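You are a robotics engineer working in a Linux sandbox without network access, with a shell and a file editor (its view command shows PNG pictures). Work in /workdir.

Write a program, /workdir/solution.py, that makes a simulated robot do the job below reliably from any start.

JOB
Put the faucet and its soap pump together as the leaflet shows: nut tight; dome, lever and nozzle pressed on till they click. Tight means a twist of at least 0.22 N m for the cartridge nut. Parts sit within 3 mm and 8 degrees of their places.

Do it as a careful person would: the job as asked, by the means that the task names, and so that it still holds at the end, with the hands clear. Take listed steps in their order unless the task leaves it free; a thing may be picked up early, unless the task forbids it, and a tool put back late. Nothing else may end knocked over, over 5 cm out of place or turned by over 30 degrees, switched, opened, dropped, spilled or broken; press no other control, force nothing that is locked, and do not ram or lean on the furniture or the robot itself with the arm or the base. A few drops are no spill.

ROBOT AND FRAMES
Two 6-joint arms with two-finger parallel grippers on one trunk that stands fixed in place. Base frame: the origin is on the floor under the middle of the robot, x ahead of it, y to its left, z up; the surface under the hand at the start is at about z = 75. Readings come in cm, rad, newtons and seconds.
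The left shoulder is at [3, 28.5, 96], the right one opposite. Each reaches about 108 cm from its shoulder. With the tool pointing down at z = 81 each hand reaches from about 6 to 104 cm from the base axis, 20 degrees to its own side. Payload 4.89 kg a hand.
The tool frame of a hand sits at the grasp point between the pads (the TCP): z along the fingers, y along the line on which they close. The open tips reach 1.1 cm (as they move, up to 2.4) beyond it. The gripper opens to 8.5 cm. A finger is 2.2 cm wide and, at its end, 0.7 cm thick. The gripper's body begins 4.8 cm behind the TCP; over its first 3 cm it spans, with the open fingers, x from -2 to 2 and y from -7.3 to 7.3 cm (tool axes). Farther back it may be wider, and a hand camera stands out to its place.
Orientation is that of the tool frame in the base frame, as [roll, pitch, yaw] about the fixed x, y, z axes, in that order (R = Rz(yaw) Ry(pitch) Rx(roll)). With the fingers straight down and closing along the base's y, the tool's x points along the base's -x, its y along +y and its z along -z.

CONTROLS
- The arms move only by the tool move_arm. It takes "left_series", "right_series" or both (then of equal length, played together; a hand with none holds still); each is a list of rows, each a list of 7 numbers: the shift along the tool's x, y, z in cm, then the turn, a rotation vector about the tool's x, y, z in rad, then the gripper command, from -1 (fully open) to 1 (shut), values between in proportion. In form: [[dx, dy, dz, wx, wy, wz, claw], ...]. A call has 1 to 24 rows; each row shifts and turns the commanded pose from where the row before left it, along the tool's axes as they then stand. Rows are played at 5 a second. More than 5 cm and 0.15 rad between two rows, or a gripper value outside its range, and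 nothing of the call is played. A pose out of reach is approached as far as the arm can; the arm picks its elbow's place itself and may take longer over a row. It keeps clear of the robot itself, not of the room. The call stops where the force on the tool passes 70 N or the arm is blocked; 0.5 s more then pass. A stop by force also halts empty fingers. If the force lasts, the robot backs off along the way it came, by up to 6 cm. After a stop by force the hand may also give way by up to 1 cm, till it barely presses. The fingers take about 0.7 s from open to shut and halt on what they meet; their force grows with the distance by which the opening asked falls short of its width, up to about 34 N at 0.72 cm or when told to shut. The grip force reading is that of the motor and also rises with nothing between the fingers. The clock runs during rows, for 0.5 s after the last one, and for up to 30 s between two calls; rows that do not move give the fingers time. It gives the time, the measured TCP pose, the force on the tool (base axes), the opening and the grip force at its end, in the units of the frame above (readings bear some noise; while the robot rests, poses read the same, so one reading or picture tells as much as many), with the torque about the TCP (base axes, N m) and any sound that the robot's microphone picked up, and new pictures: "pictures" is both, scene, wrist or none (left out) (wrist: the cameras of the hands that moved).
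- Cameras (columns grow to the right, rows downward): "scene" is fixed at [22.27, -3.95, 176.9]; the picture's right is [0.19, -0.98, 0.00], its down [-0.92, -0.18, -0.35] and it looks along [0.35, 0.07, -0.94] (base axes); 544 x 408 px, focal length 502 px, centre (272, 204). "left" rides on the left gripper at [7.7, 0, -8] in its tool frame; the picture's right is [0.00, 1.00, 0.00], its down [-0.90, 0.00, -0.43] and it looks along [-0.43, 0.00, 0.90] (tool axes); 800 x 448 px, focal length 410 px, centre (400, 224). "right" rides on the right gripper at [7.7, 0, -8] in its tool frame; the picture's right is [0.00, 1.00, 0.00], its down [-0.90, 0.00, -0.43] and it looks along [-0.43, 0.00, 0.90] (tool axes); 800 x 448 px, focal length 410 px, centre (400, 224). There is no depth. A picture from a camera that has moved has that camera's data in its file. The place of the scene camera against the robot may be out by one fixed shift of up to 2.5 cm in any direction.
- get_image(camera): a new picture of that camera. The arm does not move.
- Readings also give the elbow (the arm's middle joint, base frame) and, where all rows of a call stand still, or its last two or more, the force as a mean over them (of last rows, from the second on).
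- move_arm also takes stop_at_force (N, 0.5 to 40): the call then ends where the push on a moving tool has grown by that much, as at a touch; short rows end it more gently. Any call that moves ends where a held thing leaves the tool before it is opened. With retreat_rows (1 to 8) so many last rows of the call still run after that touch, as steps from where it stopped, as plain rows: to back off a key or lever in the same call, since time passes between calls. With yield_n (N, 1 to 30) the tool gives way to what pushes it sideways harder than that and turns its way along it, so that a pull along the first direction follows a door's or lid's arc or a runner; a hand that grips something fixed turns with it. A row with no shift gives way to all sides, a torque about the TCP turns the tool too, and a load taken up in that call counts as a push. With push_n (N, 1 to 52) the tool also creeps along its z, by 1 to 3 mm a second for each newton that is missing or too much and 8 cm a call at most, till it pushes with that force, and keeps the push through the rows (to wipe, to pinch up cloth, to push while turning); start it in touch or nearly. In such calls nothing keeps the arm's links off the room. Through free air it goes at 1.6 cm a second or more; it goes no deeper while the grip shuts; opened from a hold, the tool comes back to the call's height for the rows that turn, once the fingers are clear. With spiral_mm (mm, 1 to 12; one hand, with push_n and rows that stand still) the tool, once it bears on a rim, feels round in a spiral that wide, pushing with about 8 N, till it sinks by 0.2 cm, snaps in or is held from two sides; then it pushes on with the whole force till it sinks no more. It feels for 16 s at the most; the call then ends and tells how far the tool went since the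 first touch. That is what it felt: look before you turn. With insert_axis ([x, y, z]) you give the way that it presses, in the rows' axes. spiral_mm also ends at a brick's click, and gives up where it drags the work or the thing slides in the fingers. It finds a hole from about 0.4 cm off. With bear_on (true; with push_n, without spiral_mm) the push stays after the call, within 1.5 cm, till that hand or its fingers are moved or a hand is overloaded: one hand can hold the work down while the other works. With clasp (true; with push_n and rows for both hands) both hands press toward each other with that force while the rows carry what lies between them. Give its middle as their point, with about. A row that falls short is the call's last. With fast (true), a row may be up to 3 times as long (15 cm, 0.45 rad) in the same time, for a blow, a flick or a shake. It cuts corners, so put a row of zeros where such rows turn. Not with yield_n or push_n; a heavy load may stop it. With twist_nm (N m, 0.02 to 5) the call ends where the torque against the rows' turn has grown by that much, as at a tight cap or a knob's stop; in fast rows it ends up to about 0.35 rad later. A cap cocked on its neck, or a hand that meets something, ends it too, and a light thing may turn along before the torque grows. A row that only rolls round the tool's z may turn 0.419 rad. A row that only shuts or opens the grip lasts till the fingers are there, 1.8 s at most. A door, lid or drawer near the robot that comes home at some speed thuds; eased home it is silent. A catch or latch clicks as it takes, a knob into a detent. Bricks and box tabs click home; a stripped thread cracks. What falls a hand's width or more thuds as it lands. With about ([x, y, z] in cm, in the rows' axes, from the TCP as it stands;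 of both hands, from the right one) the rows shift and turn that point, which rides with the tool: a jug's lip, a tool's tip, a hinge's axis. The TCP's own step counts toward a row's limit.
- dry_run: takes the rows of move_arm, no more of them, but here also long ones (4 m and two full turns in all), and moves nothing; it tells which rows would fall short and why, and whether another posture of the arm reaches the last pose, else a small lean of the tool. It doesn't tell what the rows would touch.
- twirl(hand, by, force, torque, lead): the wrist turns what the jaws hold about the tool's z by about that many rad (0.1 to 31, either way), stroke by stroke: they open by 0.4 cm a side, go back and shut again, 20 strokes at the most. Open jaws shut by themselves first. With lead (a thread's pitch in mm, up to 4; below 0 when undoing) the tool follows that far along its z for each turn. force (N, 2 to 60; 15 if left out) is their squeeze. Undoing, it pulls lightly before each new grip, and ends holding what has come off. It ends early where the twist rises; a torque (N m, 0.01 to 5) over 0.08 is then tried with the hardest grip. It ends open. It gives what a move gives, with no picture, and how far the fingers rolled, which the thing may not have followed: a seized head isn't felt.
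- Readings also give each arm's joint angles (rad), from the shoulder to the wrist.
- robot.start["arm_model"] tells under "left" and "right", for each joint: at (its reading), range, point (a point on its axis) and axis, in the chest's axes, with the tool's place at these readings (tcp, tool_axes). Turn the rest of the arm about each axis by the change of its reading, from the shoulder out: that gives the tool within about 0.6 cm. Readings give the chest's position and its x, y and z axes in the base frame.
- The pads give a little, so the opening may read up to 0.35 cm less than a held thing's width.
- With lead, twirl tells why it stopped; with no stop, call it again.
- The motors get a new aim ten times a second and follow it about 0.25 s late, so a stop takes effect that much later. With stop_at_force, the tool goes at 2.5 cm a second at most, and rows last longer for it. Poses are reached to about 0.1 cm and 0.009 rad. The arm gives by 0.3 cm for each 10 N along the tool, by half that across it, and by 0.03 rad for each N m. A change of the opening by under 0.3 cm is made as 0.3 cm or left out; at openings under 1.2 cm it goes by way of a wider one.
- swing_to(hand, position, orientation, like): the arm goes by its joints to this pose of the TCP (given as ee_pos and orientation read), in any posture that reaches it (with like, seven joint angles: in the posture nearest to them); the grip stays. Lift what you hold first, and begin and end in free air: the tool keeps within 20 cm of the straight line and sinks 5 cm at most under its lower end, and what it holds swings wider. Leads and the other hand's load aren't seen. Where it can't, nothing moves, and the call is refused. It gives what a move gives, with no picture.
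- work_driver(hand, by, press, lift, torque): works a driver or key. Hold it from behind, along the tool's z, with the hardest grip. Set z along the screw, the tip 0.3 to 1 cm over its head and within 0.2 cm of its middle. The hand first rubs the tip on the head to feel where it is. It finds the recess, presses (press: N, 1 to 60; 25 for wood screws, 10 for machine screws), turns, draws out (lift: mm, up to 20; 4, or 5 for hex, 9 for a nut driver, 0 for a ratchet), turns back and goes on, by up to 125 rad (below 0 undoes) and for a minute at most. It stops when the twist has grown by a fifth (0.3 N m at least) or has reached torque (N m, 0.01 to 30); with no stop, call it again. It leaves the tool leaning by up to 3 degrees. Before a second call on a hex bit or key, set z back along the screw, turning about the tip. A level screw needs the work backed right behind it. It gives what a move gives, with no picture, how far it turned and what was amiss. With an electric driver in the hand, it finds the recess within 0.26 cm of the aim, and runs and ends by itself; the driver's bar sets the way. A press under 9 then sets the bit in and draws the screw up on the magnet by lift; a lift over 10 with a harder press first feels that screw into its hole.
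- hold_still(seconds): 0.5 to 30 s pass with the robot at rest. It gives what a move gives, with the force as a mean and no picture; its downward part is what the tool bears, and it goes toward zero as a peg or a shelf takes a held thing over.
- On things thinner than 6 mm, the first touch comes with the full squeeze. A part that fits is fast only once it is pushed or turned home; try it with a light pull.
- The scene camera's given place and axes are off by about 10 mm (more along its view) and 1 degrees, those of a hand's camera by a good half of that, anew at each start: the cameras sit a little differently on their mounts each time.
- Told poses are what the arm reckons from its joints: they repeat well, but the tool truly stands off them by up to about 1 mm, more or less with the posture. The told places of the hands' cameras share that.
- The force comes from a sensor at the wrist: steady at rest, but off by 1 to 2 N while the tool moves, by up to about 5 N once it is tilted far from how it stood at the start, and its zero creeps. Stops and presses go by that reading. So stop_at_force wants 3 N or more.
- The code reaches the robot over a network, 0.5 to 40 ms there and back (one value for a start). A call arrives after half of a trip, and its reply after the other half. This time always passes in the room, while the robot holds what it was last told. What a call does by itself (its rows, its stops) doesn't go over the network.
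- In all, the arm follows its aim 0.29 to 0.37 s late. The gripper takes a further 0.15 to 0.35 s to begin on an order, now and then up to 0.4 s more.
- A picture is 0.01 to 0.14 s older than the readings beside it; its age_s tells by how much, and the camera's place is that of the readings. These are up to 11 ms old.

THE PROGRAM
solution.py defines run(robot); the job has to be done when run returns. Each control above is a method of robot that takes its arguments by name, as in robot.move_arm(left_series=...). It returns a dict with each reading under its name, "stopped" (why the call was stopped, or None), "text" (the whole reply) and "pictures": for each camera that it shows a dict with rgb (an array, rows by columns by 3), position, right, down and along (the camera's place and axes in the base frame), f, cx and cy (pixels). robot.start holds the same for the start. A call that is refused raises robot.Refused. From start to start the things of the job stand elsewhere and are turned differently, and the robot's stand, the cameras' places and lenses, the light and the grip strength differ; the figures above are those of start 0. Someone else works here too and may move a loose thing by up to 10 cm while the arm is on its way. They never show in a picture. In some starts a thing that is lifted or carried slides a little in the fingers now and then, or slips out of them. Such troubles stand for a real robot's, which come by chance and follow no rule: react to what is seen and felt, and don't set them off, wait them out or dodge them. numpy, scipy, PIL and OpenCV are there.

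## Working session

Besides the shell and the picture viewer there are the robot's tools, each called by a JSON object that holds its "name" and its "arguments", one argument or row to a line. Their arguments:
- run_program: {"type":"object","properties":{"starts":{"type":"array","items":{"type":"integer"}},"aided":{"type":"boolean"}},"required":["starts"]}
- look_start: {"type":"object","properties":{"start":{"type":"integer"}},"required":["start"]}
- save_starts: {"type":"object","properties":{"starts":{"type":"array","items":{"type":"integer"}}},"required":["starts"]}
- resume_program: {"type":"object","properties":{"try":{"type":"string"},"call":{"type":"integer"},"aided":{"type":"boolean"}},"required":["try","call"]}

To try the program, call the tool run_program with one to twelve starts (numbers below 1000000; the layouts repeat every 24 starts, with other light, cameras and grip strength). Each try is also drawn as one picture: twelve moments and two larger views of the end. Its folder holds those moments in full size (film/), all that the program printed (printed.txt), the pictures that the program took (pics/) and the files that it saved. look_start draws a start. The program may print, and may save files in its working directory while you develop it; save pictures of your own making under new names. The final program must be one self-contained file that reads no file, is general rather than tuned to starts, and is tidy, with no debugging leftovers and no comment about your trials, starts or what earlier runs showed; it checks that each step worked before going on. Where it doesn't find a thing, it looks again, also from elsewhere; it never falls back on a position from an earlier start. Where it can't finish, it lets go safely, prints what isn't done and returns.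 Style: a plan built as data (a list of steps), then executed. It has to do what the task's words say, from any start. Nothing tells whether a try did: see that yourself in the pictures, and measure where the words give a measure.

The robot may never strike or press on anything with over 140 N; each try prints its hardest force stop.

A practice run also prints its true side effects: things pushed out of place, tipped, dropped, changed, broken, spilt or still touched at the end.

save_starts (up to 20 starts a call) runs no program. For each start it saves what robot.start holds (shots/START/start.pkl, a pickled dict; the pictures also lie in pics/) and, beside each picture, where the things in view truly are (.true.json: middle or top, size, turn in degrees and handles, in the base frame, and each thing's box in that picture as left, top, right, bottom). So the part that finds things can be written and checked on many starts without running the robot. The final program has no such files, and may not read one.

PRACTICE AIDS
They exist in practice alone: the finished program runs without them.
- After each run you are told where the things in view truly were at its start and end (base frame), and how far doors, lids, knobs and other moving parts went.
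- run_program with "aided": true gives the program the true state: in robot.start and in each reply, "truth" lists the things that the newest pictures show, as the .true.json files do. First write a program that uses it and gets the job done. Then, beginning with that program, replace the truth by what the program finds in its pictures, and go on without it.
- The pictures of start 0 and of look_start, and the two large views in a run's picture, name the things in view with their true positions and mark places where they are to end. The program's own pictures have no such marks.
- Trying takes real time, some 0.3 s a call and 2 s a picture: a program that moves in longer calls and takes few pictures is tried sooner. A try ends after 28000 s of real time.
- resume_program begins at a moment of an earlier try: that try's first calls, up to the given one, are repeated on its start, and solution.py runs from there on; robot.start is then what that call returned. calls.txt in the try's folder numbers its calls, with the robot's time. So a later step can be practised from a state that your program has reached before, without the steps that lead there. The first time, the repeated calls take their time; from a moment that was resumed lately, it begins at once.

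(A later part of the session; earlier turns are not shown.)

```bash
cd /workdir && cat build.sh && wc -l dev/p*.py && cat dev/p9_plan.py && cat dev/p8_fitter.py
```

```text
#!/bin/sh
# dev build: ./build.sh ; final build: ./build.sh final
cd /workdir; if [ "$1" = final ]; then cat dev/p[0-9]_*.py > solution.py; else cat dev/p[0-9]_*.py dev/rec.py > solution.py; fi; python -m py_compile solution.py
  242 dev/p1_geom.py
  134 dev/p2_models.py
  312 dev/p3_vision.py
  192 dev/p4_arm.py
  200 dev/p5_bench.py
  264 dev/p6_planner.py
  154 dev/p7_scout.py
  421 dev/p8_fitter.py
   49 dev/p9_plan.py
 1968 total


# ----------------------------------------------------------------------------------------- plan

@dataclass(frozen=True, eq=False)
class Step:
    title: str
    action: Callable
    kind: Kind = None
    seat: np.ndarray = None     # where the part ends, in the deck's frame
    mouth: float = 0.0          # its height over the deck where its close fit begins
    clear: float = 0.0          # its height over the deck where it passes over all that is in place
    rest: float = 0.25          # how far above its seat it may come to bear
    depth: float = -0.3         # how far above its seat the hand stops if it does not bear
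    straddle: float = 0.0       # the opening with which the fingertips press on its top


PLAN = [
    Step("find the deck and the parts", Fitter.survey),
    Step("lower bearing ring over the body", Fitter.slide_in, ring, shift(z=0.8), 8.2, 8.2, rest=3.0, depth=0.95),
    Step("make room for the spout", Fitter.make_room, spout, SPOUT_SEAT),
    Step("spout over the body", Fitter.slide_in, spout, SPOUT_SEAT, 8.2, 8.2),
    Step("upper bearing ring over the body", Fitter.slide_in, ring, shift(z=6.3), 8.2, 8.2),
    Step("cartridge into the body, key in the slot", Fitter.slide_in, cartridge, shift(z=4.9), 8.2, 8.2),
    Step("cartridge nut screwed tight", Fitter.screw_on, nut, shift(z=7.05), 8.4, 11.4, rest=0.85),
    Step("dome pressed on", Fitter.snap_on, dome, shift(z=7.05), 8.85, 11.4, rest=0.7, straddle=2.6),
    Step("lever pressed on", Fitter.snap_on, lever, shift(z=10.03), 11.4, 11.4, rest=0.7),
    Step("soap pump into its flange", Fitter.slide_in, pump, shift(0, PUMP_SEAT, -1.8), 1.2, 1.2),
    Step("nozzle pressed on", Fitter.snap_on, nozzle, NOZZLE_SEAT, 4.05, 4.05, rest=0.7),
    Step("nozzle facing front", Fitter.turn_to_front, nozzle, NOZZLE_SEAT),
    Step("spout facing front", Fitter.turn_to_front, spout, SPOUT_SEAT),
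]


def run(robot):
    fitter = Fitter(robot)
    for index, step in enumerate(PLAN):
        try:
            fitter.carry_out(step)
        except (Trouble, robot.Refused) as trouble:
            print(f"Stopped because {trouble}. Not done: {'; '.join(left.title for left in PLAN[index:])}.")
            break
    else:
        print("The faucet and its soap pump are assembled.")
    with contextlib.suppress(Trouble, robot.Refused):
        fitter.empty_hands()
    for arm in fitter.arms:
        with contextlib.suppress(Trouble, robot.Refused):
            fitter.park(arm)


# ------------------------------------------------------------------------------------- handling

class Handler(Scout):
    """Takes, carries and lets go of parts."""

    def __init__(self, robot):
        super().__init__(robot)
        self.grasp = None       # the grasp under way
        self.spot = None        # where the work was last

    def sight(self, grasp):
        """Brings the open hand before the thing and makes sure of where it lies."""
        arm, kind, known, bench = grasp.arm, grasp.kind, grasp.thing, self.bench
        if arm.opening < grasp.opening - 3:
            arm.set_opening(grasp.opening)
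        arm.claw = claw_for(grasp.opening)
        view = self.look_from(arm, known.pose @ grasp.hold @ shift(z=-APPROACH))
        seen = fit(known, [view], kind.slack, (8, 6, 5, *FINE), bench.around(known))
        if kind is cartridge and grasp.fitting:
            seen = bench.refit(seen, kind, [view], kind.slack)
        if seen.score < SEEN or norm(seen.middle - known.middle) > 2:
            raise Trouble(f"the {kind.name} is not where it was")
        bench.update(known, seen)
        grasp.thing = seen
        if bench.forget_vanished([view]) or pose_gap(known.pose, seen.pose) > 2:
            self.grasp, self.spot = None, seen.middle
            raise Trouble(f"the {kind.name} or something near it lies differently than it seemed")

    def grip(self, grasp):
        """Closes the hand on the thing."""
        self.grasp = grasp
        self.planner.tried.append(grasp.thing.pose @ grasp.hold)
        self.sight(grasp)
        arm, name, thing = grasp.arm, grasp.kind.name, grasp.thing
        tool = above_table(thing.pose @ grasp.hold, grasp.grip.width)
        arm.follow(tool @ shift(z=0.5 - APPROACH))
        if arm.feel(tool @ shift(z=-1.5)) or arm.feel(tool) > 0.35:
            raise Trouble(f"the fingers met something on their way to the {name}")
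        view, screens = arm.look(), self.bench.around(thing)
        if view.share_of(thing, screens) > 0.25:
            seen = fit(thing, [view], grasp.kind.slack, (12, 10, 8, 6, 5, *FINE), screens)
            if seen.score < 0.25 or norm((seen.middle - thing.middle)[:2]) > 0.6:
                raise Trouble(f"the {name} is no longer between the fingers")
        arm.set_opening(0)
        if not max(0.15, grasp.grip.width - 0.6) < arm.opening < grasp.grip.width + 0.9:
            raise Trouble(f"the fingers missed the {name}")

    def take_in_place(self, thing, kind, goal, fitting=True):
        """Grips a thing on the deck, to turn it there."""
        grasp = self.planner.choose([thing], kind, any_of(goal), fitting, lifting=False)
        if grasp is None:
            raise Trouble(f"there is no way to get at the {kind.name}")
        self.grip(grasp)
        return grasp

    def fetch(self, grasp):
        """Takes the thing and lifts it clear."""
        self.grip(grasp)
        arm, thing = grasp.arm, grasp.thing
        self.bench.forget(thing)
        arm.load, arm.load_width = Thing(thing.shape, inverse(arm.pose) @ thing.pose), arm.opening
        offsets = 0.3 * Z, grasp.slide + 0.3 * Z, grasp.slide + 2 * Z
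        arm.follow(*(shift(*offset) @ arm.pose for offset in offsets), step=0.8)

    @staticmethod
    def measure_load(grasp, view):
        """The held part as the view shows it; it may have slid or turned between the pads."""
        def fitted(pose, widths):
            return fit(Thing(grasp.kind.shape, pose), [view], [0.4, 0.15, 0.4, 0.02, 0.12, 0.12], widths, axes=pads)

        pads = view.tool @ shift(z=tip_reach(grasp.arm.opening) - 0.4)
        known = view.tool @ grasp.arm.load.pose
        held = fitted(known, (12, 10, 8, 6, 5, *FINE))
        if held.score < 0.8 or pose_gap(held.pose, known) > 0.25:
            changes = [shift(x, 0, z) for x in (0, -0.7, 0.7) for z in (0, 0.7, 1.4, 2.1, -0.7)]
            changes += [shift(z=z) @ turn(Y, pitch) @ turn(Z, spin) for pitch in np.arange(-7, 8) * 0.15 for z in (0, 0.7)
                        for spin in ((0, -0.25, 0.25) if grasp.kind.keyed and not z else (0,))]
            rough = sorted((fitted(pads @ change @ inverse(pads) @ known, (20, 15, 11, 8, 5, 3)) for change in changes),
                           key=lambda thing: -thing.score)
            other = best_of(fitted(thing.pose, (8, 6, 5, *FINE)) for thing in rough[:4])
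            if other.score > held.score + 0.06:
                held = other
        return held

    def line_up(self, grasp, height, exactly=True):
        """Brings the held part to a height above a goal; returns the tool's pose for the part at that goal."""
        arm, bench = grasp.arm, self.bench
        for _ in range(4):
            if grasp.goal is None or pose_gap(grasp.hold, inverse(arm.load.pose)) > 0.7:
                grasp.hold = inverse(arm.load.pose)
                grasp.goal = self.planner.place(grasp, arm.pose, 25 if exactly else 100)[1]
            if grasp.goal is None:
                raise Trouble(f"the {grasp.kind.name} cannot be put down as it is held")
            aimed = grasp.goal @ inverse(arm.load.pose)
            view = self.look_from(arm, shift(z=height) @ aimed)
            held = self.measure_load(grasp, view)
            if held.score > SEEN:
                arm.load = Thing(held.shape, inverse(view.tool) @ held.pose)
            elif exactly:
                raise Trouble(f"the {grasp.kind.name} could not be made out in the hand")
            deck = fit(bench.deck, [view], [0.2, 0.2, 0.05, 0.002, 0.002, 0.005], (5, *FINE), [held, *bench.fitted])
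            drift = deck.pose @ inverse(bench.deck.pose) if exactly and deck.score > 0.45 else np.eye(4)
            seated = drift @ grasp.goal @ inverse(arm.load.pose)
            if pose_gap(aimed, grasp.goal @ inverse(arm.load.pose)) < (0.7 if exactly else 1.5):
                arm.follow(shift(z=height) @ seated)
                return seated
        raise Trouble(f"the {grasp.kind.name} does not keep still in the hand")

    def let_go(self, arm):
        arm.release()
        arm.back_off(APPROACH)
        self.grasp, self.spot = None, arm.pose[:3, 3]

    def set_down(self, grasp):
        """Lays the held part on the bench and sees how it comes to rest."""
        arm, kind = grasp.arm, grasp.kind
        arm.feel(shift(z=-0.4) @ self.line_up(grasp, 1.5, exactly=False), force=3.5)
        left = Thing(kind.shape, arm.pose @ arm.load.pose)
        self.let_go(arm)
        thing = self.examine(kind, left.middle, [left.pose])
        if thing.score < SEEN:
            raise Trouble(f"the {kind.name} is not where it was put down")
        self.bench.loose[thing] = kind

    def set_aside(self, thing, kind, keep_clear):
        grasp = self.planner.choose([thing], kind, self.planner.resting_places(thing, kind, keep_clear))
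        if grasp:
            self.fetch(grasp)
            self.set_down(grasp)

    def put_away(self, grasp):
        """Brings the held part to a free place on the bench, unless it sticks where it is."""
        arm = grasp.arm
        if not arm.feel(shift(z=2) @ arm.pose, force=10):
            held = Thing(grasp.kind.shape, arm.pose @ arm.load.pose)
            grasp.goals, grasp.goal = self.planner.resting_places(held, grasp.kind), None
            self.set_down(grasp)

    def regain(self, grasp):
        """Sees whether a part that has slipped still hangs between the fingers, and how."""
        arm = grasp.arm
        arm.set_opening(0)
        if arm.opening > 0.25:
            arm.load, arm.load_width = Thing(grasp.kind.shape, inverse(grasp.hold)), arm.opening
            held = self.measure_load(grasp, arm.look())
            arm.load = Thing(held.shape, inverse(arm.pose) @ held.pose) if held.score > SEEN else None

    def draw_back(self, arm):
        """Frees the hand; what is still between the fingers is first lowered till it bears."""
        arm.load = None
        if arm.claw > 0.99:
            arm.set_opening(0)
            if arm.opening > 0.25:
                arm.feel(shift(z=TABLE + 0.2 - hand_at(arm.pose, arm.opening)[:, 2].min()) @ arm.pose, force=4)
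                arm.release()
        if not self.planner.is_free(arm, arm.pose):
            arm.back_off(5)

    def empty_hands(self):
        """Ends the grasp under way, whatever has become of it."""
        grasp = self.grasp
        if grasp and grasp.arm.claw > 0.99 and grasp.thing not in self.bench.others():
            with contextlib.suppress(Trouble):
                if not grasp.arm.load:
                    self.regain(grasp)
                if grasp.arm.load:
                    self.put_away(grasp)
        if self.grasp:
            self.grasp = None
            self.bench.forget(grasp.thing)
            self.draw_back(grasp.arm)


# ----------------------------------------------------------------------------------- assembling

ATTEMPTS = 12
TIGHT = 0.33            # N m


class Fitter(Handler):
    """Carries out the steps of the plan and checks each one."""

    def __init__(self, robot):
        super().__init__(robot)
        self.clicks_before = 0

    def seat(self, step):
        return self.bench.deck.pose @ step.seat

    def goals(self, step):
        return any_of(*(self.seat(step) @ turn(Z, spin) for spin in ([0] if step.kind.keyed else SPINS[::2])))

    def hints(self, step):
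        """Where the step's part may have come to rest on its way into its place."""
        heights = (0, 0.6, 1.5, 2.5, 4, 6.5)
        spins = np.arange(-5, 6) * 0.12 if step.kind in (spout, nozzle) else ()
        return ([shift(z=z) @ self.seat(step) for z in heights if z < step.mouth - step.seat[2, 3] + 0.7]
                + [self.seat(step) @ turn(Z, spin) for spin in spins if spin])

    def sits(self, thing, step, above=0.35):
        """Whether the thing is seen square in the step's place, at most so far above it."""
        error = inverse(self.seat(step)) @ thing.pose
        turned = step.kind in (lever, nozzle) and abs(heading(error[:3, 0])) > 0.14
        return (thing.score > SEEN and norm(error[:2, 3]) < 0.35 and -0.35 < error[2, 3] < above
                and lean(error) < 0.09 and not turned)

    def in_place(self, step, above):
        """Makes sure that the step's part is known; returns it if it already lies in its place."""
        for enough in (LIKELY, SEEN):
            if not self.bench.of_kind(step.kind):
                self.look_everywhere({step.kind: self.hints(step)}, enough)
        if not self.bench.of_kind(step.kind):
            raise Lost(f"the {step.kind.name} was not found")
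        return next((thing for thing in self.bench.of_kind(step.kind) if self.sits(thing, step, above)), None)

    def best_way(self, planner, step, detour):
        """The grasp that fits the step's part, or one that lays it down better if that is worth the detour."""
        things = self.bench.of_kind(step.kind)
        best = planner.choose(things, step.kind, self.goals(step), fitting=True)
        for thing in things:
            if best is None or best.cost > 10 + detour:
                fitted_spout = [Thing(SPOUT, self.bench.deck.pose @ SPOUT_SEAT)]
                aside = planner.choose([thing], step.kind, planner.resting_places(thing, step.kind, fitted_spout))
                if aside and (best is None or aside.cost + detour < best.cost):
                    best = aside
        return best

    def swing_spout_aside(self, step, bar):
        """Swivels the fitted spout if that opens a way to the step's part below the bar."""
        seat = self.bench.deck.pose @ SPOUT_SEAT
        for thing in self.bench.fitted_as(spout):
            best = bar, None
            for goal in (seat @ turn(Z, spin) for spin in (0, -1.2, 1.2)):
                grasp = self.best_way(Planner(self.bench.supposing(thing, Thing(SPOUT, goal)), self.arms), step, 2)
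                best = cheapest(best, (grasp.cost, goal) if grasp else best)
            if best[1] is not None:
                self.swivel(thing, spout, best[1])
                return True
        return False

    def take_for(self, step):
        """Takes the step's part by its fitting grip; one that lies badly is first laid down better."""
        for detour in (2, 10, 20, 30, 40):
            self.spot = self.bench.of_kind(step.kind)[0].middle
            grasp = self.best_way(self.planner, step, detour)
            if (not grasp or grasp.cost > 20) and self.swing_spout_aside(step, grasp.cost - 6 if grasp else np.inf):
                continue
            if not grasp:
                break
            self.fetch(grasp)
            if grasp.fitting:
                return grasp
            self.set_down(grasp)
        self.bench.forget(self.bench.of_kind(step.kind)[0])
        raise Trouble(f"there is no way to take the {step.kind.name}")

    def insert(self, step):
        """Brings the step's part and lowers it into its fit till it bears."""
        grasp = self.take_for(step)
        arm = grasp.arm
        mouth, hover = (height - step.seat[2, 3] for height in (step.mouth, step.clear + 1.2))
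        for _ in range(2):
            seated = self.line_up(grasp, hover)
            end = seated[2, 3]
            if not arm.feel(shift(z=mouth + 0.35) @ seated):
                arm.feel(shift(z=step.depth) @ seated)
            if arm.height > end + step.rest:
                arm.press(9, spiral_mm=3)
            if step.rest < arm.height - end < mouth - 0.3:
                arm.feel(arm.at_height(end + step.depth))
            if arm.height <= end + step.rest:
                return grasp
            if arm.feel(arm.at_height(end + hover), force=12):
                break
        raise Trouble(f"the {step.kind.name} does not go into its place")

    def inspect(self, arm, step):
        """The step's part in its place, as the hand's camera sees it; it is noted as loose there."""
        bench, view, nominal = self.bench, arm.look(), Thing(step.kind.shape, self.seat(step))
        for thing in bench.of_kind(step.kind):
            if overlaps(thing, [nominal]) or norm(thing.middle - nominal.middle) < 1.5:
                bench.forget(thing)
        seated, raised = (fit(Thing(nominal.shape, shift(z=z) @ nominal.pose), [view], [0.2, 0.2, 0.3, 0.04, 0.04, 0.1],
                              (8, 6, *FINE), bench.around(nominal)) for z in (0, 0.6))
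        thing = bench.judged(raised if raised.score > seated.score + 0.1 else seated, [view], bench.around(nominal))
        if thing.score > SEEN:
            bench.loose[thing] = step.kind
        return thing

    def leave(self, arm, step):
        self.let_go(arm)
        return self.inspect(arm, step)

    def accept(self, thing, step):
        self.bench.forget(thing)
        twist = heading((inverse(self.seat(step)) @ thing.pose)[:3, 0])
        self.bench.fitted.append(Thing(thing.shape, self.seat(step) @ turn(Z, twist), thing.score))

    def slide_in(self, step):
        thing = self.in_place(step, 0.35) or self.leave(self.insert(step).arm, step)
        if not self.sits(thing, step):
            raise Trouble(f"the {step.kind.name} does not sit right")
        self.accept(thing, step)

    def screw_on(self, step):
        thing = self.in_place(step, step.rest + 0.1) or self.leave(self.insert(step).arm, step)
        if not self.sits(thing, step, step.rest + 0.1):
            raise Trouble(f"the {step.kind.name} does not sit square on the thread")
        thing.pose = shift(*self.seat(step)[:2, 3], thing.pose[2, 3])
        arm = self.take_in_place(thing, step.kind, thing.pose).arm
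        tight = any(arm.twirl(25.0, TIGHT) for _ in range(3))
        thing = self.leave(arm, step)
        if not self.sits(thing, step):
            self.bench.forget(thing)
            thing = self.examine(step.kind, thing.middle, self.hints(step))
            self.bench.loose[thing] = step.kind
        if tight and not self.sits(thing, step):
            self.take_in_place(thing, step.kind, thing.pose).arm.twirl(-8.0, 3 * TIGHT)
        if not (tight and self.sits(thing, step)):
            raise Trouble(f"the {step.kind.name} did not screw down tight")
        self.accept(thing, step)

    def clicked(self):
        return sum(arm.clicks for arm in self.arms) > self.clicks_before

    def press_on_top(self, thing, step):
        """Presses a part that lies in its place with the fingertips, which cannot slide as the pads may."""
        opening = step.straddle
        top = self.seat(step) @ shift(z=thing.shape.skin[:, 2].max() + tip_reach(opening))
        arm, tool = self.planner.upright_hand(top, opening, thing)
        arm.set_opening(opening)
        self.move(arm, shift(z=3) @ tool)
        arm.feel(shift(z=-0.3) @ tool)
        for force in (24, 38):
            if not self.clicked():
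                arm.press(force)
        arm.back_off(APPROACH)
        return self.inspect(arm, step)

    def snap_on(self, step):
        thing = self.in_place(step, step.rest + 0.2)
        if thing and not self.clicked():
            thing = self.press_on_top(thing, step)
        if not self.clicked():
            arm = self.insert(step).arm
            if not self.clicked():
                arm.press(22)
            thing = self.leave(arm, step)
        if not self.clicked() and self.sits(thing, step, step.rest + 0.2):
            thing = self.press_on_top(thing, step)
        if not (thing and self.clicked()):
            raise Trouble(f"the {step.kind.name} did not click into its place")
        self.accept(thing, step)

    def swivel(self, thing, kind, goal):
        """Turns a fitted part about its axis."""
        grasp = self.take_in_place(thing, kind, goal, fitting=False)
        twist, hand = heading((inverse(goal) @ grasp.thing.pose)[:3, 0]), inverse(goal) @ grasp.arm.pose
        grasp.arm.follow(*(goal @ turn(Z, -share * twist) @ hand for share in np.linspace(1 / 16, 1, 16)))
        self.bench.update(grasp.thing, Thing(thing.shape, goal))
        self.let_go(grasp.arm)

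    def turn_to_front(self, step):
        """Looks at a fitted part that swivels and, if need be, turns it to the front."""
        bench, seat = self.bench, self.seat(step)
        for tolerance in (0.18, 0.24, 0.3):
            known, = bench.fitted_as(step.kind)
            thing = bench.swivelled(known, self.close_views(known.middle))
            if thing.score < SEEN:
                raise Trouble(f"the {step.kind.name} is not seen in its place")
            bench.update(known, thing)
            if abs(heading((inverse(seat) @ thing.pose)[:3, 0])) * max(thing.shape.middle[0], 2.6) < tolerance:
                return
            self.swivel(thing, step.kind, seat)
        raise Trouble(f"the {step.kind.name} does not turn to the front")

    def make_room(self, step):
        """Moves away the parts that the fitted spout would bar."""
        bench, barrier = self.bench, Thing(SPOUT, self.seat(step))
        to_come = {later.kind: later for later in PLAN[PLAN.index(step):] if later.kind is not spout}
        for thing, kind in list(bench.loose.items()):
            if kind not in to_come or cKDTree(barrier.skin[:, :2]).query(thing.pose[:2, 3])[0] > 11:
                continue
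            cover = next(iter(bench.of_kind(spout)), None)
            then = Planner(bench.supposing(cover, barrier), self.arms).choose([thing], kind, self.goals(to_come[kind]), True)
            bar = min(then.cost - 1, 30) if then else 30
            if bar < 7:
                continue
            places = self.planner.resting_places(thing, kind, [barrier])
            now = self.planner.choose([thing], kind, places)
            if cover and (not now or now.cost > 12):
                freed = Planner(bench.supposing(cover), self.arms).choose([thing], kind, places)
                if freed and freed.cost + 2 < min(bar, now.cost if now else bar):
                    self.set_aside(cover, spout, [barrier, thing])
                    now = freed
            if now and now.cost < bar:
                self.set_aside(thing, kind, [barrier])

    def recover(self, step):
        """Frees the hands and looks afresh at where the work was."""
        hints = {step.kind: self.hints(step)} if step.mouth else {}
        worked = self.grasp
        self.empty_hands()
        if worked:
            hints.setdefault(worked.kind, []).append(worked.thing.pose)
            self.spot = worked.arm.pose[:3, 3]
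        if self.spot is not None:
            self.look_around(self.spot, hints)

    def carry_out(self, step):
        self.clicks_before = sum(arm.clicks for arm in self.arms)
        for attempt in range(1, ATTEMPTS + 1):
            try:
                if attempt > 1:
                    self.recover(step)
                return step.action(self, step)
            except Trouble as trouble:
                if attempt == ATTEMPTS or isinstance(trouble, Lost):
                    raise
```

```bash
cd /workdir && cat dev/p4_arm.py dev/p5_bench.py
```

```text
# ---------------------------------------------------------------------------------------- arms

DOWN = turn(Y, np.pi)
CAMERA_MOUNT = shift(7.7, 0, -8) @ turn(Y, -0.445)


class Trouble(Exception):
    """A step did not go as planned."""


class Lost(Trouble):
    """A part is nowhere to be seen, so that trying again is of no use."""


def camera_above(target, distance, azimuth=0.0, slant=0.0):
    """The tool pose whose camera looks at the target, slanting toward the azimuth."""
    return (shift(*target) @ turn(Z, azimuth) @ turn(Y, -slant) @ shift(z=distance) @ DOWN @ inverse(CAMERA_MOUNT))


def swing_and_spin(pose):
    """A tool's attitude as a spin about the vertical followed by a swing away from it."""
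    swing = turn_onto(-Z, pose[:3, 2])
    return rotvec(swing), heading(-(inverse(swing) @ pose)[:3, 0])


def pose_gap(a, b):
    """How far two poses are apart, a turn counting as it would move a point 10 cm out."""
    return norm(to_twist(inverse(a) @ b) * [1, 1, 1, 10, 10, 10])


def claw_for(opening):
    return float(np.clip(1 - 2 * opening / FULL_OPENING, -1, 1))


class Arm:
    def __init__(self, robot, name):
        self.robot, self.name = robot, name
        self.side = 1 if name == "left" else -1
        self.camera = Camera()
        self.claw = -1.0
        self.load = None        # the held thing, in the tool frame
        self.load_width = 0.0
        self.clicks = 0
        self.note(robot.start)
        model = robot.start["arm_model"][name]
        chest = np.array(robot.start["chest position"])
        base, shoulder, _, elbow, wrist1, wrist2, wrist3 = np.array(model["point"]) + chest
        across = np.array(model["axis"][1])
        self.base = base
        self.offsets = [(point - base) @ across for point in (shoulder, elbow, wrist2)]
        self.upper = norm(np.cross(elbow - shoulder, across))
        self.fore, self.wrist = norm(wrist1 - elbow), abs((wrist3 - wrist2) @ model["axis"][5])
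        self.tool_length = abs((model["tcp"] + chest - wrist2) @ model["axis"][6])

    def note(self, reply):
        self.reply = reply
        self.pose = shift(*reply[f"{self.name}_ee_pos"])
        self.pose[:3, :3] = Rotation.from_euler("xyz", reply[f"{self.name}_orientation"]).as_matrix()
        self.opening = reply[f"{self.name}_grip_width"]
        self.clicks += "snap" in str(reply.get("heard"))

    def wrist_joints(self, pose):
        """The arm's plane (ahead and across), the axis of its middle wrist joint, and its three wrist points."""
        wrist3 = pose[:3, 3] - self.tool_length * pose[:3, 2]
        bearing = heading(wrist3 - self.base) - np.arcsin(self.offsets[2] / max(norm((wrist3 - self.base)[:2]), 20))
        ahead, across = turn(Z, bearing)[:3, :2].T
        outward = np.cross(pose[:3, 2], across)
        outward /= norm(outward) + 1e-9
        wrist2 = wrist3 - self.wrist * outward
        return ahead, across, outward, wrist2 + (self.offsets[1] - self.offsets[2]) * across, wrist2, wrist3

    def reined(self, pose):
        """The pose drawn level toward the shoulder as far as it is out of reach."""
        for _ in range(3):
            ahead, _, _, wrist1, _, _ = self.wrist_joints(pose)
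            limit = np.sqrt(max((self.upper + self.fore - 1.7) ** 2 - (wrist1[2] - self.base[2]) ** 2, 0))
            excess = (wrist1 - self.base) @ ahead - limit
            if excess <= 0:
                break
            pose = shift(*-excess * ahead) @ pose
        return pose

    def roll(self, pose):
        """The angle of the arm's last joint."""
        outward = self.wrist_joints(pose)[2]
        return np.arctan2(np.cross(-outward, pose[:3, 0]) @ pose[:3, 2], -outward @ pose[:3, 0])

    def reaches(self, pose):
        """Whether the pose lies well within what the joints allow."""
        ahead, across, _, wrist1, _, _ = self.wrist_joints(pose)
        x, z = (wrist1 - self.base) @ ahead, wrist1[2] - self.base[2]
        return (20 < np.hypot(x, z) < self.upper + self.fore - 1.5 and x > 8
                and abs(self.roll(pose)) < 2.95 and abs(pose[:3, 2] @ across) < 0.9)

    def links(self, pose):
        """Points along the arm's links, with the radius at each."""
        ahead, across, outward, wrist1, wrist2, wrist3 = self.wrist_joints(pose)
        x, z = (wrist1 - self.base) @ ahead, wrist1[2] - self.base[2]
        cosine = (self.upper ** 2 + x * x + z * z - self.fore ** 2) / (2 * self.upper * np.hypot(x, z))
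        rise = np.arctan2(z, x) + np.arccos(np.clip(cosine, -1, 1))
        bend = self.base + self.upper * (np.cos(rise) * ahead + np.sin(rise) * Z)
        shoulder, elbow = self.offsets[0] * across, self.offsets[1] * across
        links = [(self.base + shoulder, bend + shoulder, 6.0), (bend + elbow, wrist1, 5.0),
                 (wrist1 + self.side * 2 * across, wrist2, 4.6), (wrist2 - 2 * outward, wrist3 + 2 * outward, 4.6),
                 (wrist3, wrist3 + 6 * pose[:3, 2], 4.2)]
        points = [np.linspace(a, b, 2 + int(norm(b - a) / 4)) for a, b, _ in links]
        return np.vstack(points), np.repeat([radius for _, _, radius in links], list(map(len, points)))

    def between(self, start, end, step):
        """Poses on a straight way to the end, turning the way round that the wrist allows."""
        (swing0, spin0), (swing1, spin1) = swing_and_spin(start), swing_and_spin(end)
        spin = wrap(spin1 - spin0)
        spin += 2 * np.pi * round((self.roll(start) - self.roll(end) - spin) / (2 * np.pi))
        count = int(max(norm(end[:3, 3] - start[:3, 3]) / step, np.hypot(spin, norm(swing1 - swing0)) / 0.11) + 0.98)
        return [*(shift(*(start[:3, 3] + t * (end[:3, 3] - start[:3, 3]))) @ turn(swing0 + t * (swing1 - swing0))
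                  @ turn(Z, spin0 + t * spin) @ DOWN for t in np.arange(1, count) / max(count, 1)), end]

    def way(self, *waypoints, step):
        corners = [self.pose, *waypoints]
        return [pose for a, b in zip(corners, corners[1:]) for pose in self.between(a, b, step)]

    @property
    def height(self):
        return self.pose[2, 3]

    def at_height(self, height):
        return shift(z=height - self.height) @ self.pose

    def is_at(self, pose, tolerance):
        return pose_gap(self.pose, pose) < tolerance

    def stopped_by(self, reason):
        return reason in (self.reply["stopped"] or "")

    def play(self, poses, **options):
        """Runs through the poses; returns whether it got to the last one."""
        for first in range(0, len(poses), 24):
            chunk = [self.pose, *poses[first:first + 24]]
            rows = [[*map(float, to_twist(inverse(a) @ b)), self.claw] for a, b in zip(chunk, chunk[1:])]
            self.note(self.robot.move_arm(**{f"{self.name}_series": rows}, pictures="none", **options))
            if self.load and (self.opening < max(self.load_width - 0.8, 0.15) or self.stopped_by("left the tool")):
                self.load = None
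                raise Trouble("the part slipped out of the fingers")
            if self.reply["stopped"] or not self.is_at(chunk[-1], 0.35):
                return False
        return True

    def follow(self, *waypoints, step=4.0):
        poses = self.way(*waypoints, step=step)
        for _ in range(6):
            if self.play(poses + poses[-1:]):
                return
            if self.reply["stopped"] and not self.stopped_by("left the tool"):
                break
            nearest = np.argmin([pose_gap(self.pose, pose) for pose in poses])
            poses = self.way(poses[nearest], step=step) + poses[nearest + 1:]
        raise Trouble(f"the {self.name} arm did not get through: {self.reply['stopped'] or 'it fell short'}")

    def feel(self, goal, force=5.0):
        """Moves slowly toward the goal; returns how far short of it a touch ended the move."""
        for _ in range(3):
            poses = self.way(goal, step=0.45)
            if self.play(poses + poses[-1:], stop_at_force=force) or self.reply["stopped"]:
                break
        return norm(goal[:3, 3] - self.pose[:3, 3]) if self.reply["stopped"] else 0.0

    def press(self, force, **options):
        """Pushes straight down."""
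        self.play([self.pose] * 12, push_n=force, insert_axis=list(map(float, -self.pose[2, :3])), **options)

    def twirl(self, angle, torque):
        """Turns the nut between the fingers; returns whether it came to bear that torque."""
        self.note(self.robot.twirl(hand=self.name, by=angle, torque=torque, lead=float(np.copysign(2, angle)), force=25))
        self.claw = claw_for(self.opening)
        return self.stopped_by("rose to the torque")

    def set_opening(self, opening):
        self.claw = claw_for(opening)
        self.play([self.pose])

    def release(self):
        self.load = None
        self.set_opening(self.opening + 0.9)

    def back_off(self, distance):
        self.follow(self.reined(self.pose @ shift(z=-distance)), step=1.6)

    def look(self):
        reply = self.robot.get_image(camera=self.name)
        return View(reply["pictures"][self.name], self.camera, self.pose, self.opening)


# --------------------------------------------------------------------------------------- bench

SEEN = 0.36
FINE = (4, 3, 2, 1.5, 1, 1)
LOOSELY = (0.6, 0.6, 0.4, 0.15, 0.15, 0.2)


def level(pose, height):
    """The pose stood upright at a height."""
    return shift(*pose[:2, 3], height) @ turn(Z, heading(pose[:3, 0]))


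def best_of(things):
    return max(things, key=lambda thing: thing.score, default=None)


def turned_to_key(thing, views, screens):
    """A cartridge turned about its axis to where the views show its white key."""
    key = np.array([(1.68, y, z) for y in (-0.1, 0.1) for z in np.linspace(1.1, 2.8, 5)])
    body = Thing(Shape(thing.shape.solids[:1]), thing.pose)
    yaws, scores = np.arange(-36, 36) * np.pi / 36, []
    for yaw in yaws:
        points, beyond = (carry(thing.pose @ turn(Z, yaw), key + out * X) for out in (0, 0.6))
        white = []
        for view in views:
            seen = points[view.shows(points, (body, *screens)) & view.shows(beyond, screens)]
            on_body = body.hides(1.3 * seen - 0.3 * view.eye, view.eye)
            white += list(np.maximum(view.tint_at(seen, PLAIN) - 1.5 * view.tint_at(seen, BENCH) * ~on_body, 0))
        scores.append((sum(white) + 0.6 + 0.4 * np.exp(-(yaw / 0.15) ** 2)) / (len(white) + 3))
    return Thing(thing.shape, thing.pose @ turn(Z, yaws[np.argmax(ndimage.gaussian_filter1d(scores, 1.0, mode="wrap"))]))


class Bench:
    """What is known of the workplace."""

    def __init__(self, deck):
        self.deck = deck
        self.leaflet = None
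        self.loose = {}         # thing: kind
        self.fitted = []
        self.outline = None
        self.clutter = cKDTree(np.zeros((1, 3)))

    @property
    def fixed(self):
        stand = [Thing(LEAFLET_STAND, self.leaflet.pose)] if self.leaflet else []
        return [self.deck, Thing(DECK_FEET, self.deck.pose), *stand, *self.fitted]

    def others(self, thing=None):
        return [other for other in (*self.fixed, *self.loose) if other is not thing]

    def around(self, thing):
        """The things that may hide this one."""
        return [other for other in self.others(thing)
                if norm((other.middle - thing.middle)[:2]) < other.shape.reach + thing.shape.reach + 6]

    def area(self, xs=(-36, 34), ys=(-42, 56)):
        corners = carry(self.deck.pose, [(x, y, 0) for x in xs for y in ys])
        return corners.min(0), corners.max(0)

    def find_leaflet(self, views):
        atlas = Atlas(views, *self.area((-36, -8), (-25, 25)), [self.deck], rim=23)
        yaws = heading(self.deck.pose[:3, 0]) + np.arange(-0.3, 0.31, 0.02)
        found = best_of(fit(Thing(LEAFLET, foot.pose), views, [1, 3, 0.01, 0.001, 0.001, 0.05], (10, 8, 6, 4, 3, 2),
                            [self.deck]) for foot in atlas.search(LEAFLET_FOOT, [shift(z=TABLE)], yaws, 5))
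        self.leaflet = found if found.score > 0.25 else None

    def refit(self, thing, kind, views, slack):
        """The thing fitted to the four nearest views that show it."""
        screens = self.around(thing)
        shares = {view: view.share_of(thing, screens) for view in views}
        near = sorted((view for view in views if shares[view] > 0.3),
                      key=lambda view: norm(view.eye - thing.middle) / shares[view])[:4]
        if not near:
            return Thing(thing.shape, thing.pose)
        if kind is cartridge:
            thing = turned_to_key(fit(thing, near, slack, FINE[:3], screens), views, screens)
        widths = FINE if min(norm(view.eye - thing.middle) for view in near) > 34 else (7, 6, 5, *FINE)
        return self.judged(fit(thing, near, slack, widths, screens), near, screens)

    def judged(self, thing, views, screens):
        """The thing scored without the edges that the assembly would show anyway."""
        assembly = [self.deck, *self.fitted]
        if thing.score > 0.3 and gap(thin(thing.skin, 150), assembly, 1) < 1:
            thing.score = support(thing, views, screens, assembly)
        return thing

    def swivelled(self, known, views):
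        """A fitted part, turned about its axis to where the views show it."""
        starts = [Thing(known.shape, known.pose @ turn(Z, spin)) for spin in np.arange(-10, 11) * 0.13]
        slack, screens = (0.05, 0.05, 0.05, 0.005, 0.005, 0.2), self.around(known)
        return best_of([starts[10], *(fit(start, views, slack, (7, 6, 5, *FINE), screens, known.pose) for start in starts
                                      if any(view.share_of(start) > 0.6 for view in views))])

    def missing(self):
        kinds = list(LOOSE)
        for shape in (thing.shape for thing in (*self.loose, *self.fitted)):
            kinds.remove(next(kind for kind in kinds if kind.shape is shape))
        return kinds

    def find_standing(self, kinds, views, low, high):
        """Searches the views for things of these kinds that lie as they were laid out."""
        atlas = Atlas(views, low, high, self.fixed)
        for kind in kinds:
            places = atlas.search(kind.shape, kind.rests, all_yaws(kind.shape) if kind.keyed else [0], 5, self.bears)
            found = best_of(self.refit(place, kind, views, kind.slack) for place in places)
            if found and found.score > SEEN and self.bears(found):
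                self.loose[found] = kind

    def find_fallen(self, kind, views, low, high, leaning=False):
        """The likely poses of a part that may lie any way up, on the bench or on something else."""
        atlas = Atlas(views, low, high, self.fixed)
        heights = (TABLE, DECK_TOP) if leaning else (TABLE, TABLE + 1.2, DECK_TOP)
        rests = [*kind.rests, *(kind.shape.lying(down, z) for down in ways_to_lie(kind, leaning) for z in heights)]
        places = atlas.search(kind.shape, rests, all_yaws(kind.shape), 16, self.bears)
        return list(filter(self.bears, (self.refit(place, kind, views, LOOSELY) for place in places)))

    def bears(self, thing):
        """Whether the thing could lie so: over the bench, on it or on something, and not inside anything."""
        skin = thing.skin
        bottom, underside = skin[:, 2].min(), thin(skin[skin[:, 2] < thing.middle[2] + 0.1], 150)
        touches = bottom < TABLE + 0.5 or gap(underside, [self.deck, *self.fitted, *self.loose], 1) < 0.5
        return self.holds(thing.middle, -8) and touches and bottom > TABLE - 0.6 and not overlaps(thing, self.others())

    def holds(self, point, margin):
        return cv2.pointPolygonTest(self.outline, tuple(map(float, point[:2])), True) > margin

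    def fitted_as(self, kind):
        return [thing for thing in self.fitted if thing.shape is kind.shape]

    def of_kind(self, kind):
        return [thing for thing in self.loose if self.loose[thing] is kind]

    def supposing(self, gone, *fitted):
        """The bench as it would be without one thing and with more fitted ones."""
        bench = copy.copy(self)
        bench.loose = {thing: kind for thing, kind in self.loose.items() if thing is not gone}
        bench.fitted = [thing for thing in (*self.fitted, *fitted) if thing is not gone]
        return bench

    def update(self, old, new):
        if old in self.loose:
            self.loose[new] = self.loose.pop(old)
        else:
            self.fitted[self.fitted.index(old)] = new

    def forget(self, thing):
        self.loose.pop(thing, None)

    def forget_vanished(self, views):
        """Drops the loose things whose places the views show without them; returns whether there were any."""
        gone = []
        for thing, kind in self.loose.items():
            screens = self.around(thing)
            clear = [view for view in views if view.share_of(thing, screens) > 0.6
                     and (view.eye - thing.middle)[2] > 0.65 * norm(view.eye - thing.middle)]
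            if clear and fit(thing, clear, 0.3 * np.array(kind.slack), FINE[:3], screens).score < 0.2:
                gone.append(thing)
        for thing in gone:
            self.forget(thing)
        return bool(gone)

    def bareness(self, points, views, screens, tints=(BENCH, BLUE)):
        """For each point, the best sign that bare bench shows behind it; below 0 where no view reaches."""
        bare = np.full(len(points), -1.0)
        for view in views:
            seen = view.holds(view.project(points))
            pixels = np.rint(view.project(points[seen])).astype(int)
            seen[seen] = view.open_area(screens, TABLE)[pixels[:, 1], pixels[:, 0]] > 0
            sign = np.max([view.tint_at(points[seen], tint) for tint in tints], axis=0)
            bare[seen] = np.maximum(bare[seen], sign)
        return bare

    def ground(self):
        low, high = self.area()
        return np.mgrid[low[0]:high[0]:0.5, low[1]:high[1]:0.5, TABLE:TABLE + 0.1][..., 0].transpose(1, 2, 0)

    def find_outline(self, views):
        grid = self.ground()
        bare = self.bareness(grid.reshape(-1, 3), views, [], [BENCH]).reshape(grid.shape[:2]) > 0.8
        patches, _ = ndimage.label(ndimage.binary_opening(bare, iterations=2))
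        large = (patches > 0) & (np.bincount(patches.ravel())[patches] > 400)
        self.outline = cv2.boxPoints(cv2.minAreaRect(grid[large][:, :2].astype(np.float32)))

    def find_clutter(self, views):
        """Carves out what stands on the bench besides the known things."""
        grid = self.ground().reshape(-1, 3)
        bare = self.bareness(grid, views, self.others())
        grid = grid[(bare >= 0) & (bare < 0.4)]
        inside = [self.holds(point, 1) for point in grid]
        known = cKDTree(np.vstack([thing.skin[:, :2] for thing in self.others()]))
        column = grid[inside & (known.query(grid[:, :2])[0] > 1.2)]
        layers = [np.zeros((1, 3))]
        while len(column) and column[0, 2] < TABLE + 12:
            column = column + 0.75 * Z
            column = column[self.bareness(column, views, []) < 0.4]
            layers.append(column)
        self.clutter = cKDTree(np.vstack(layers))
```

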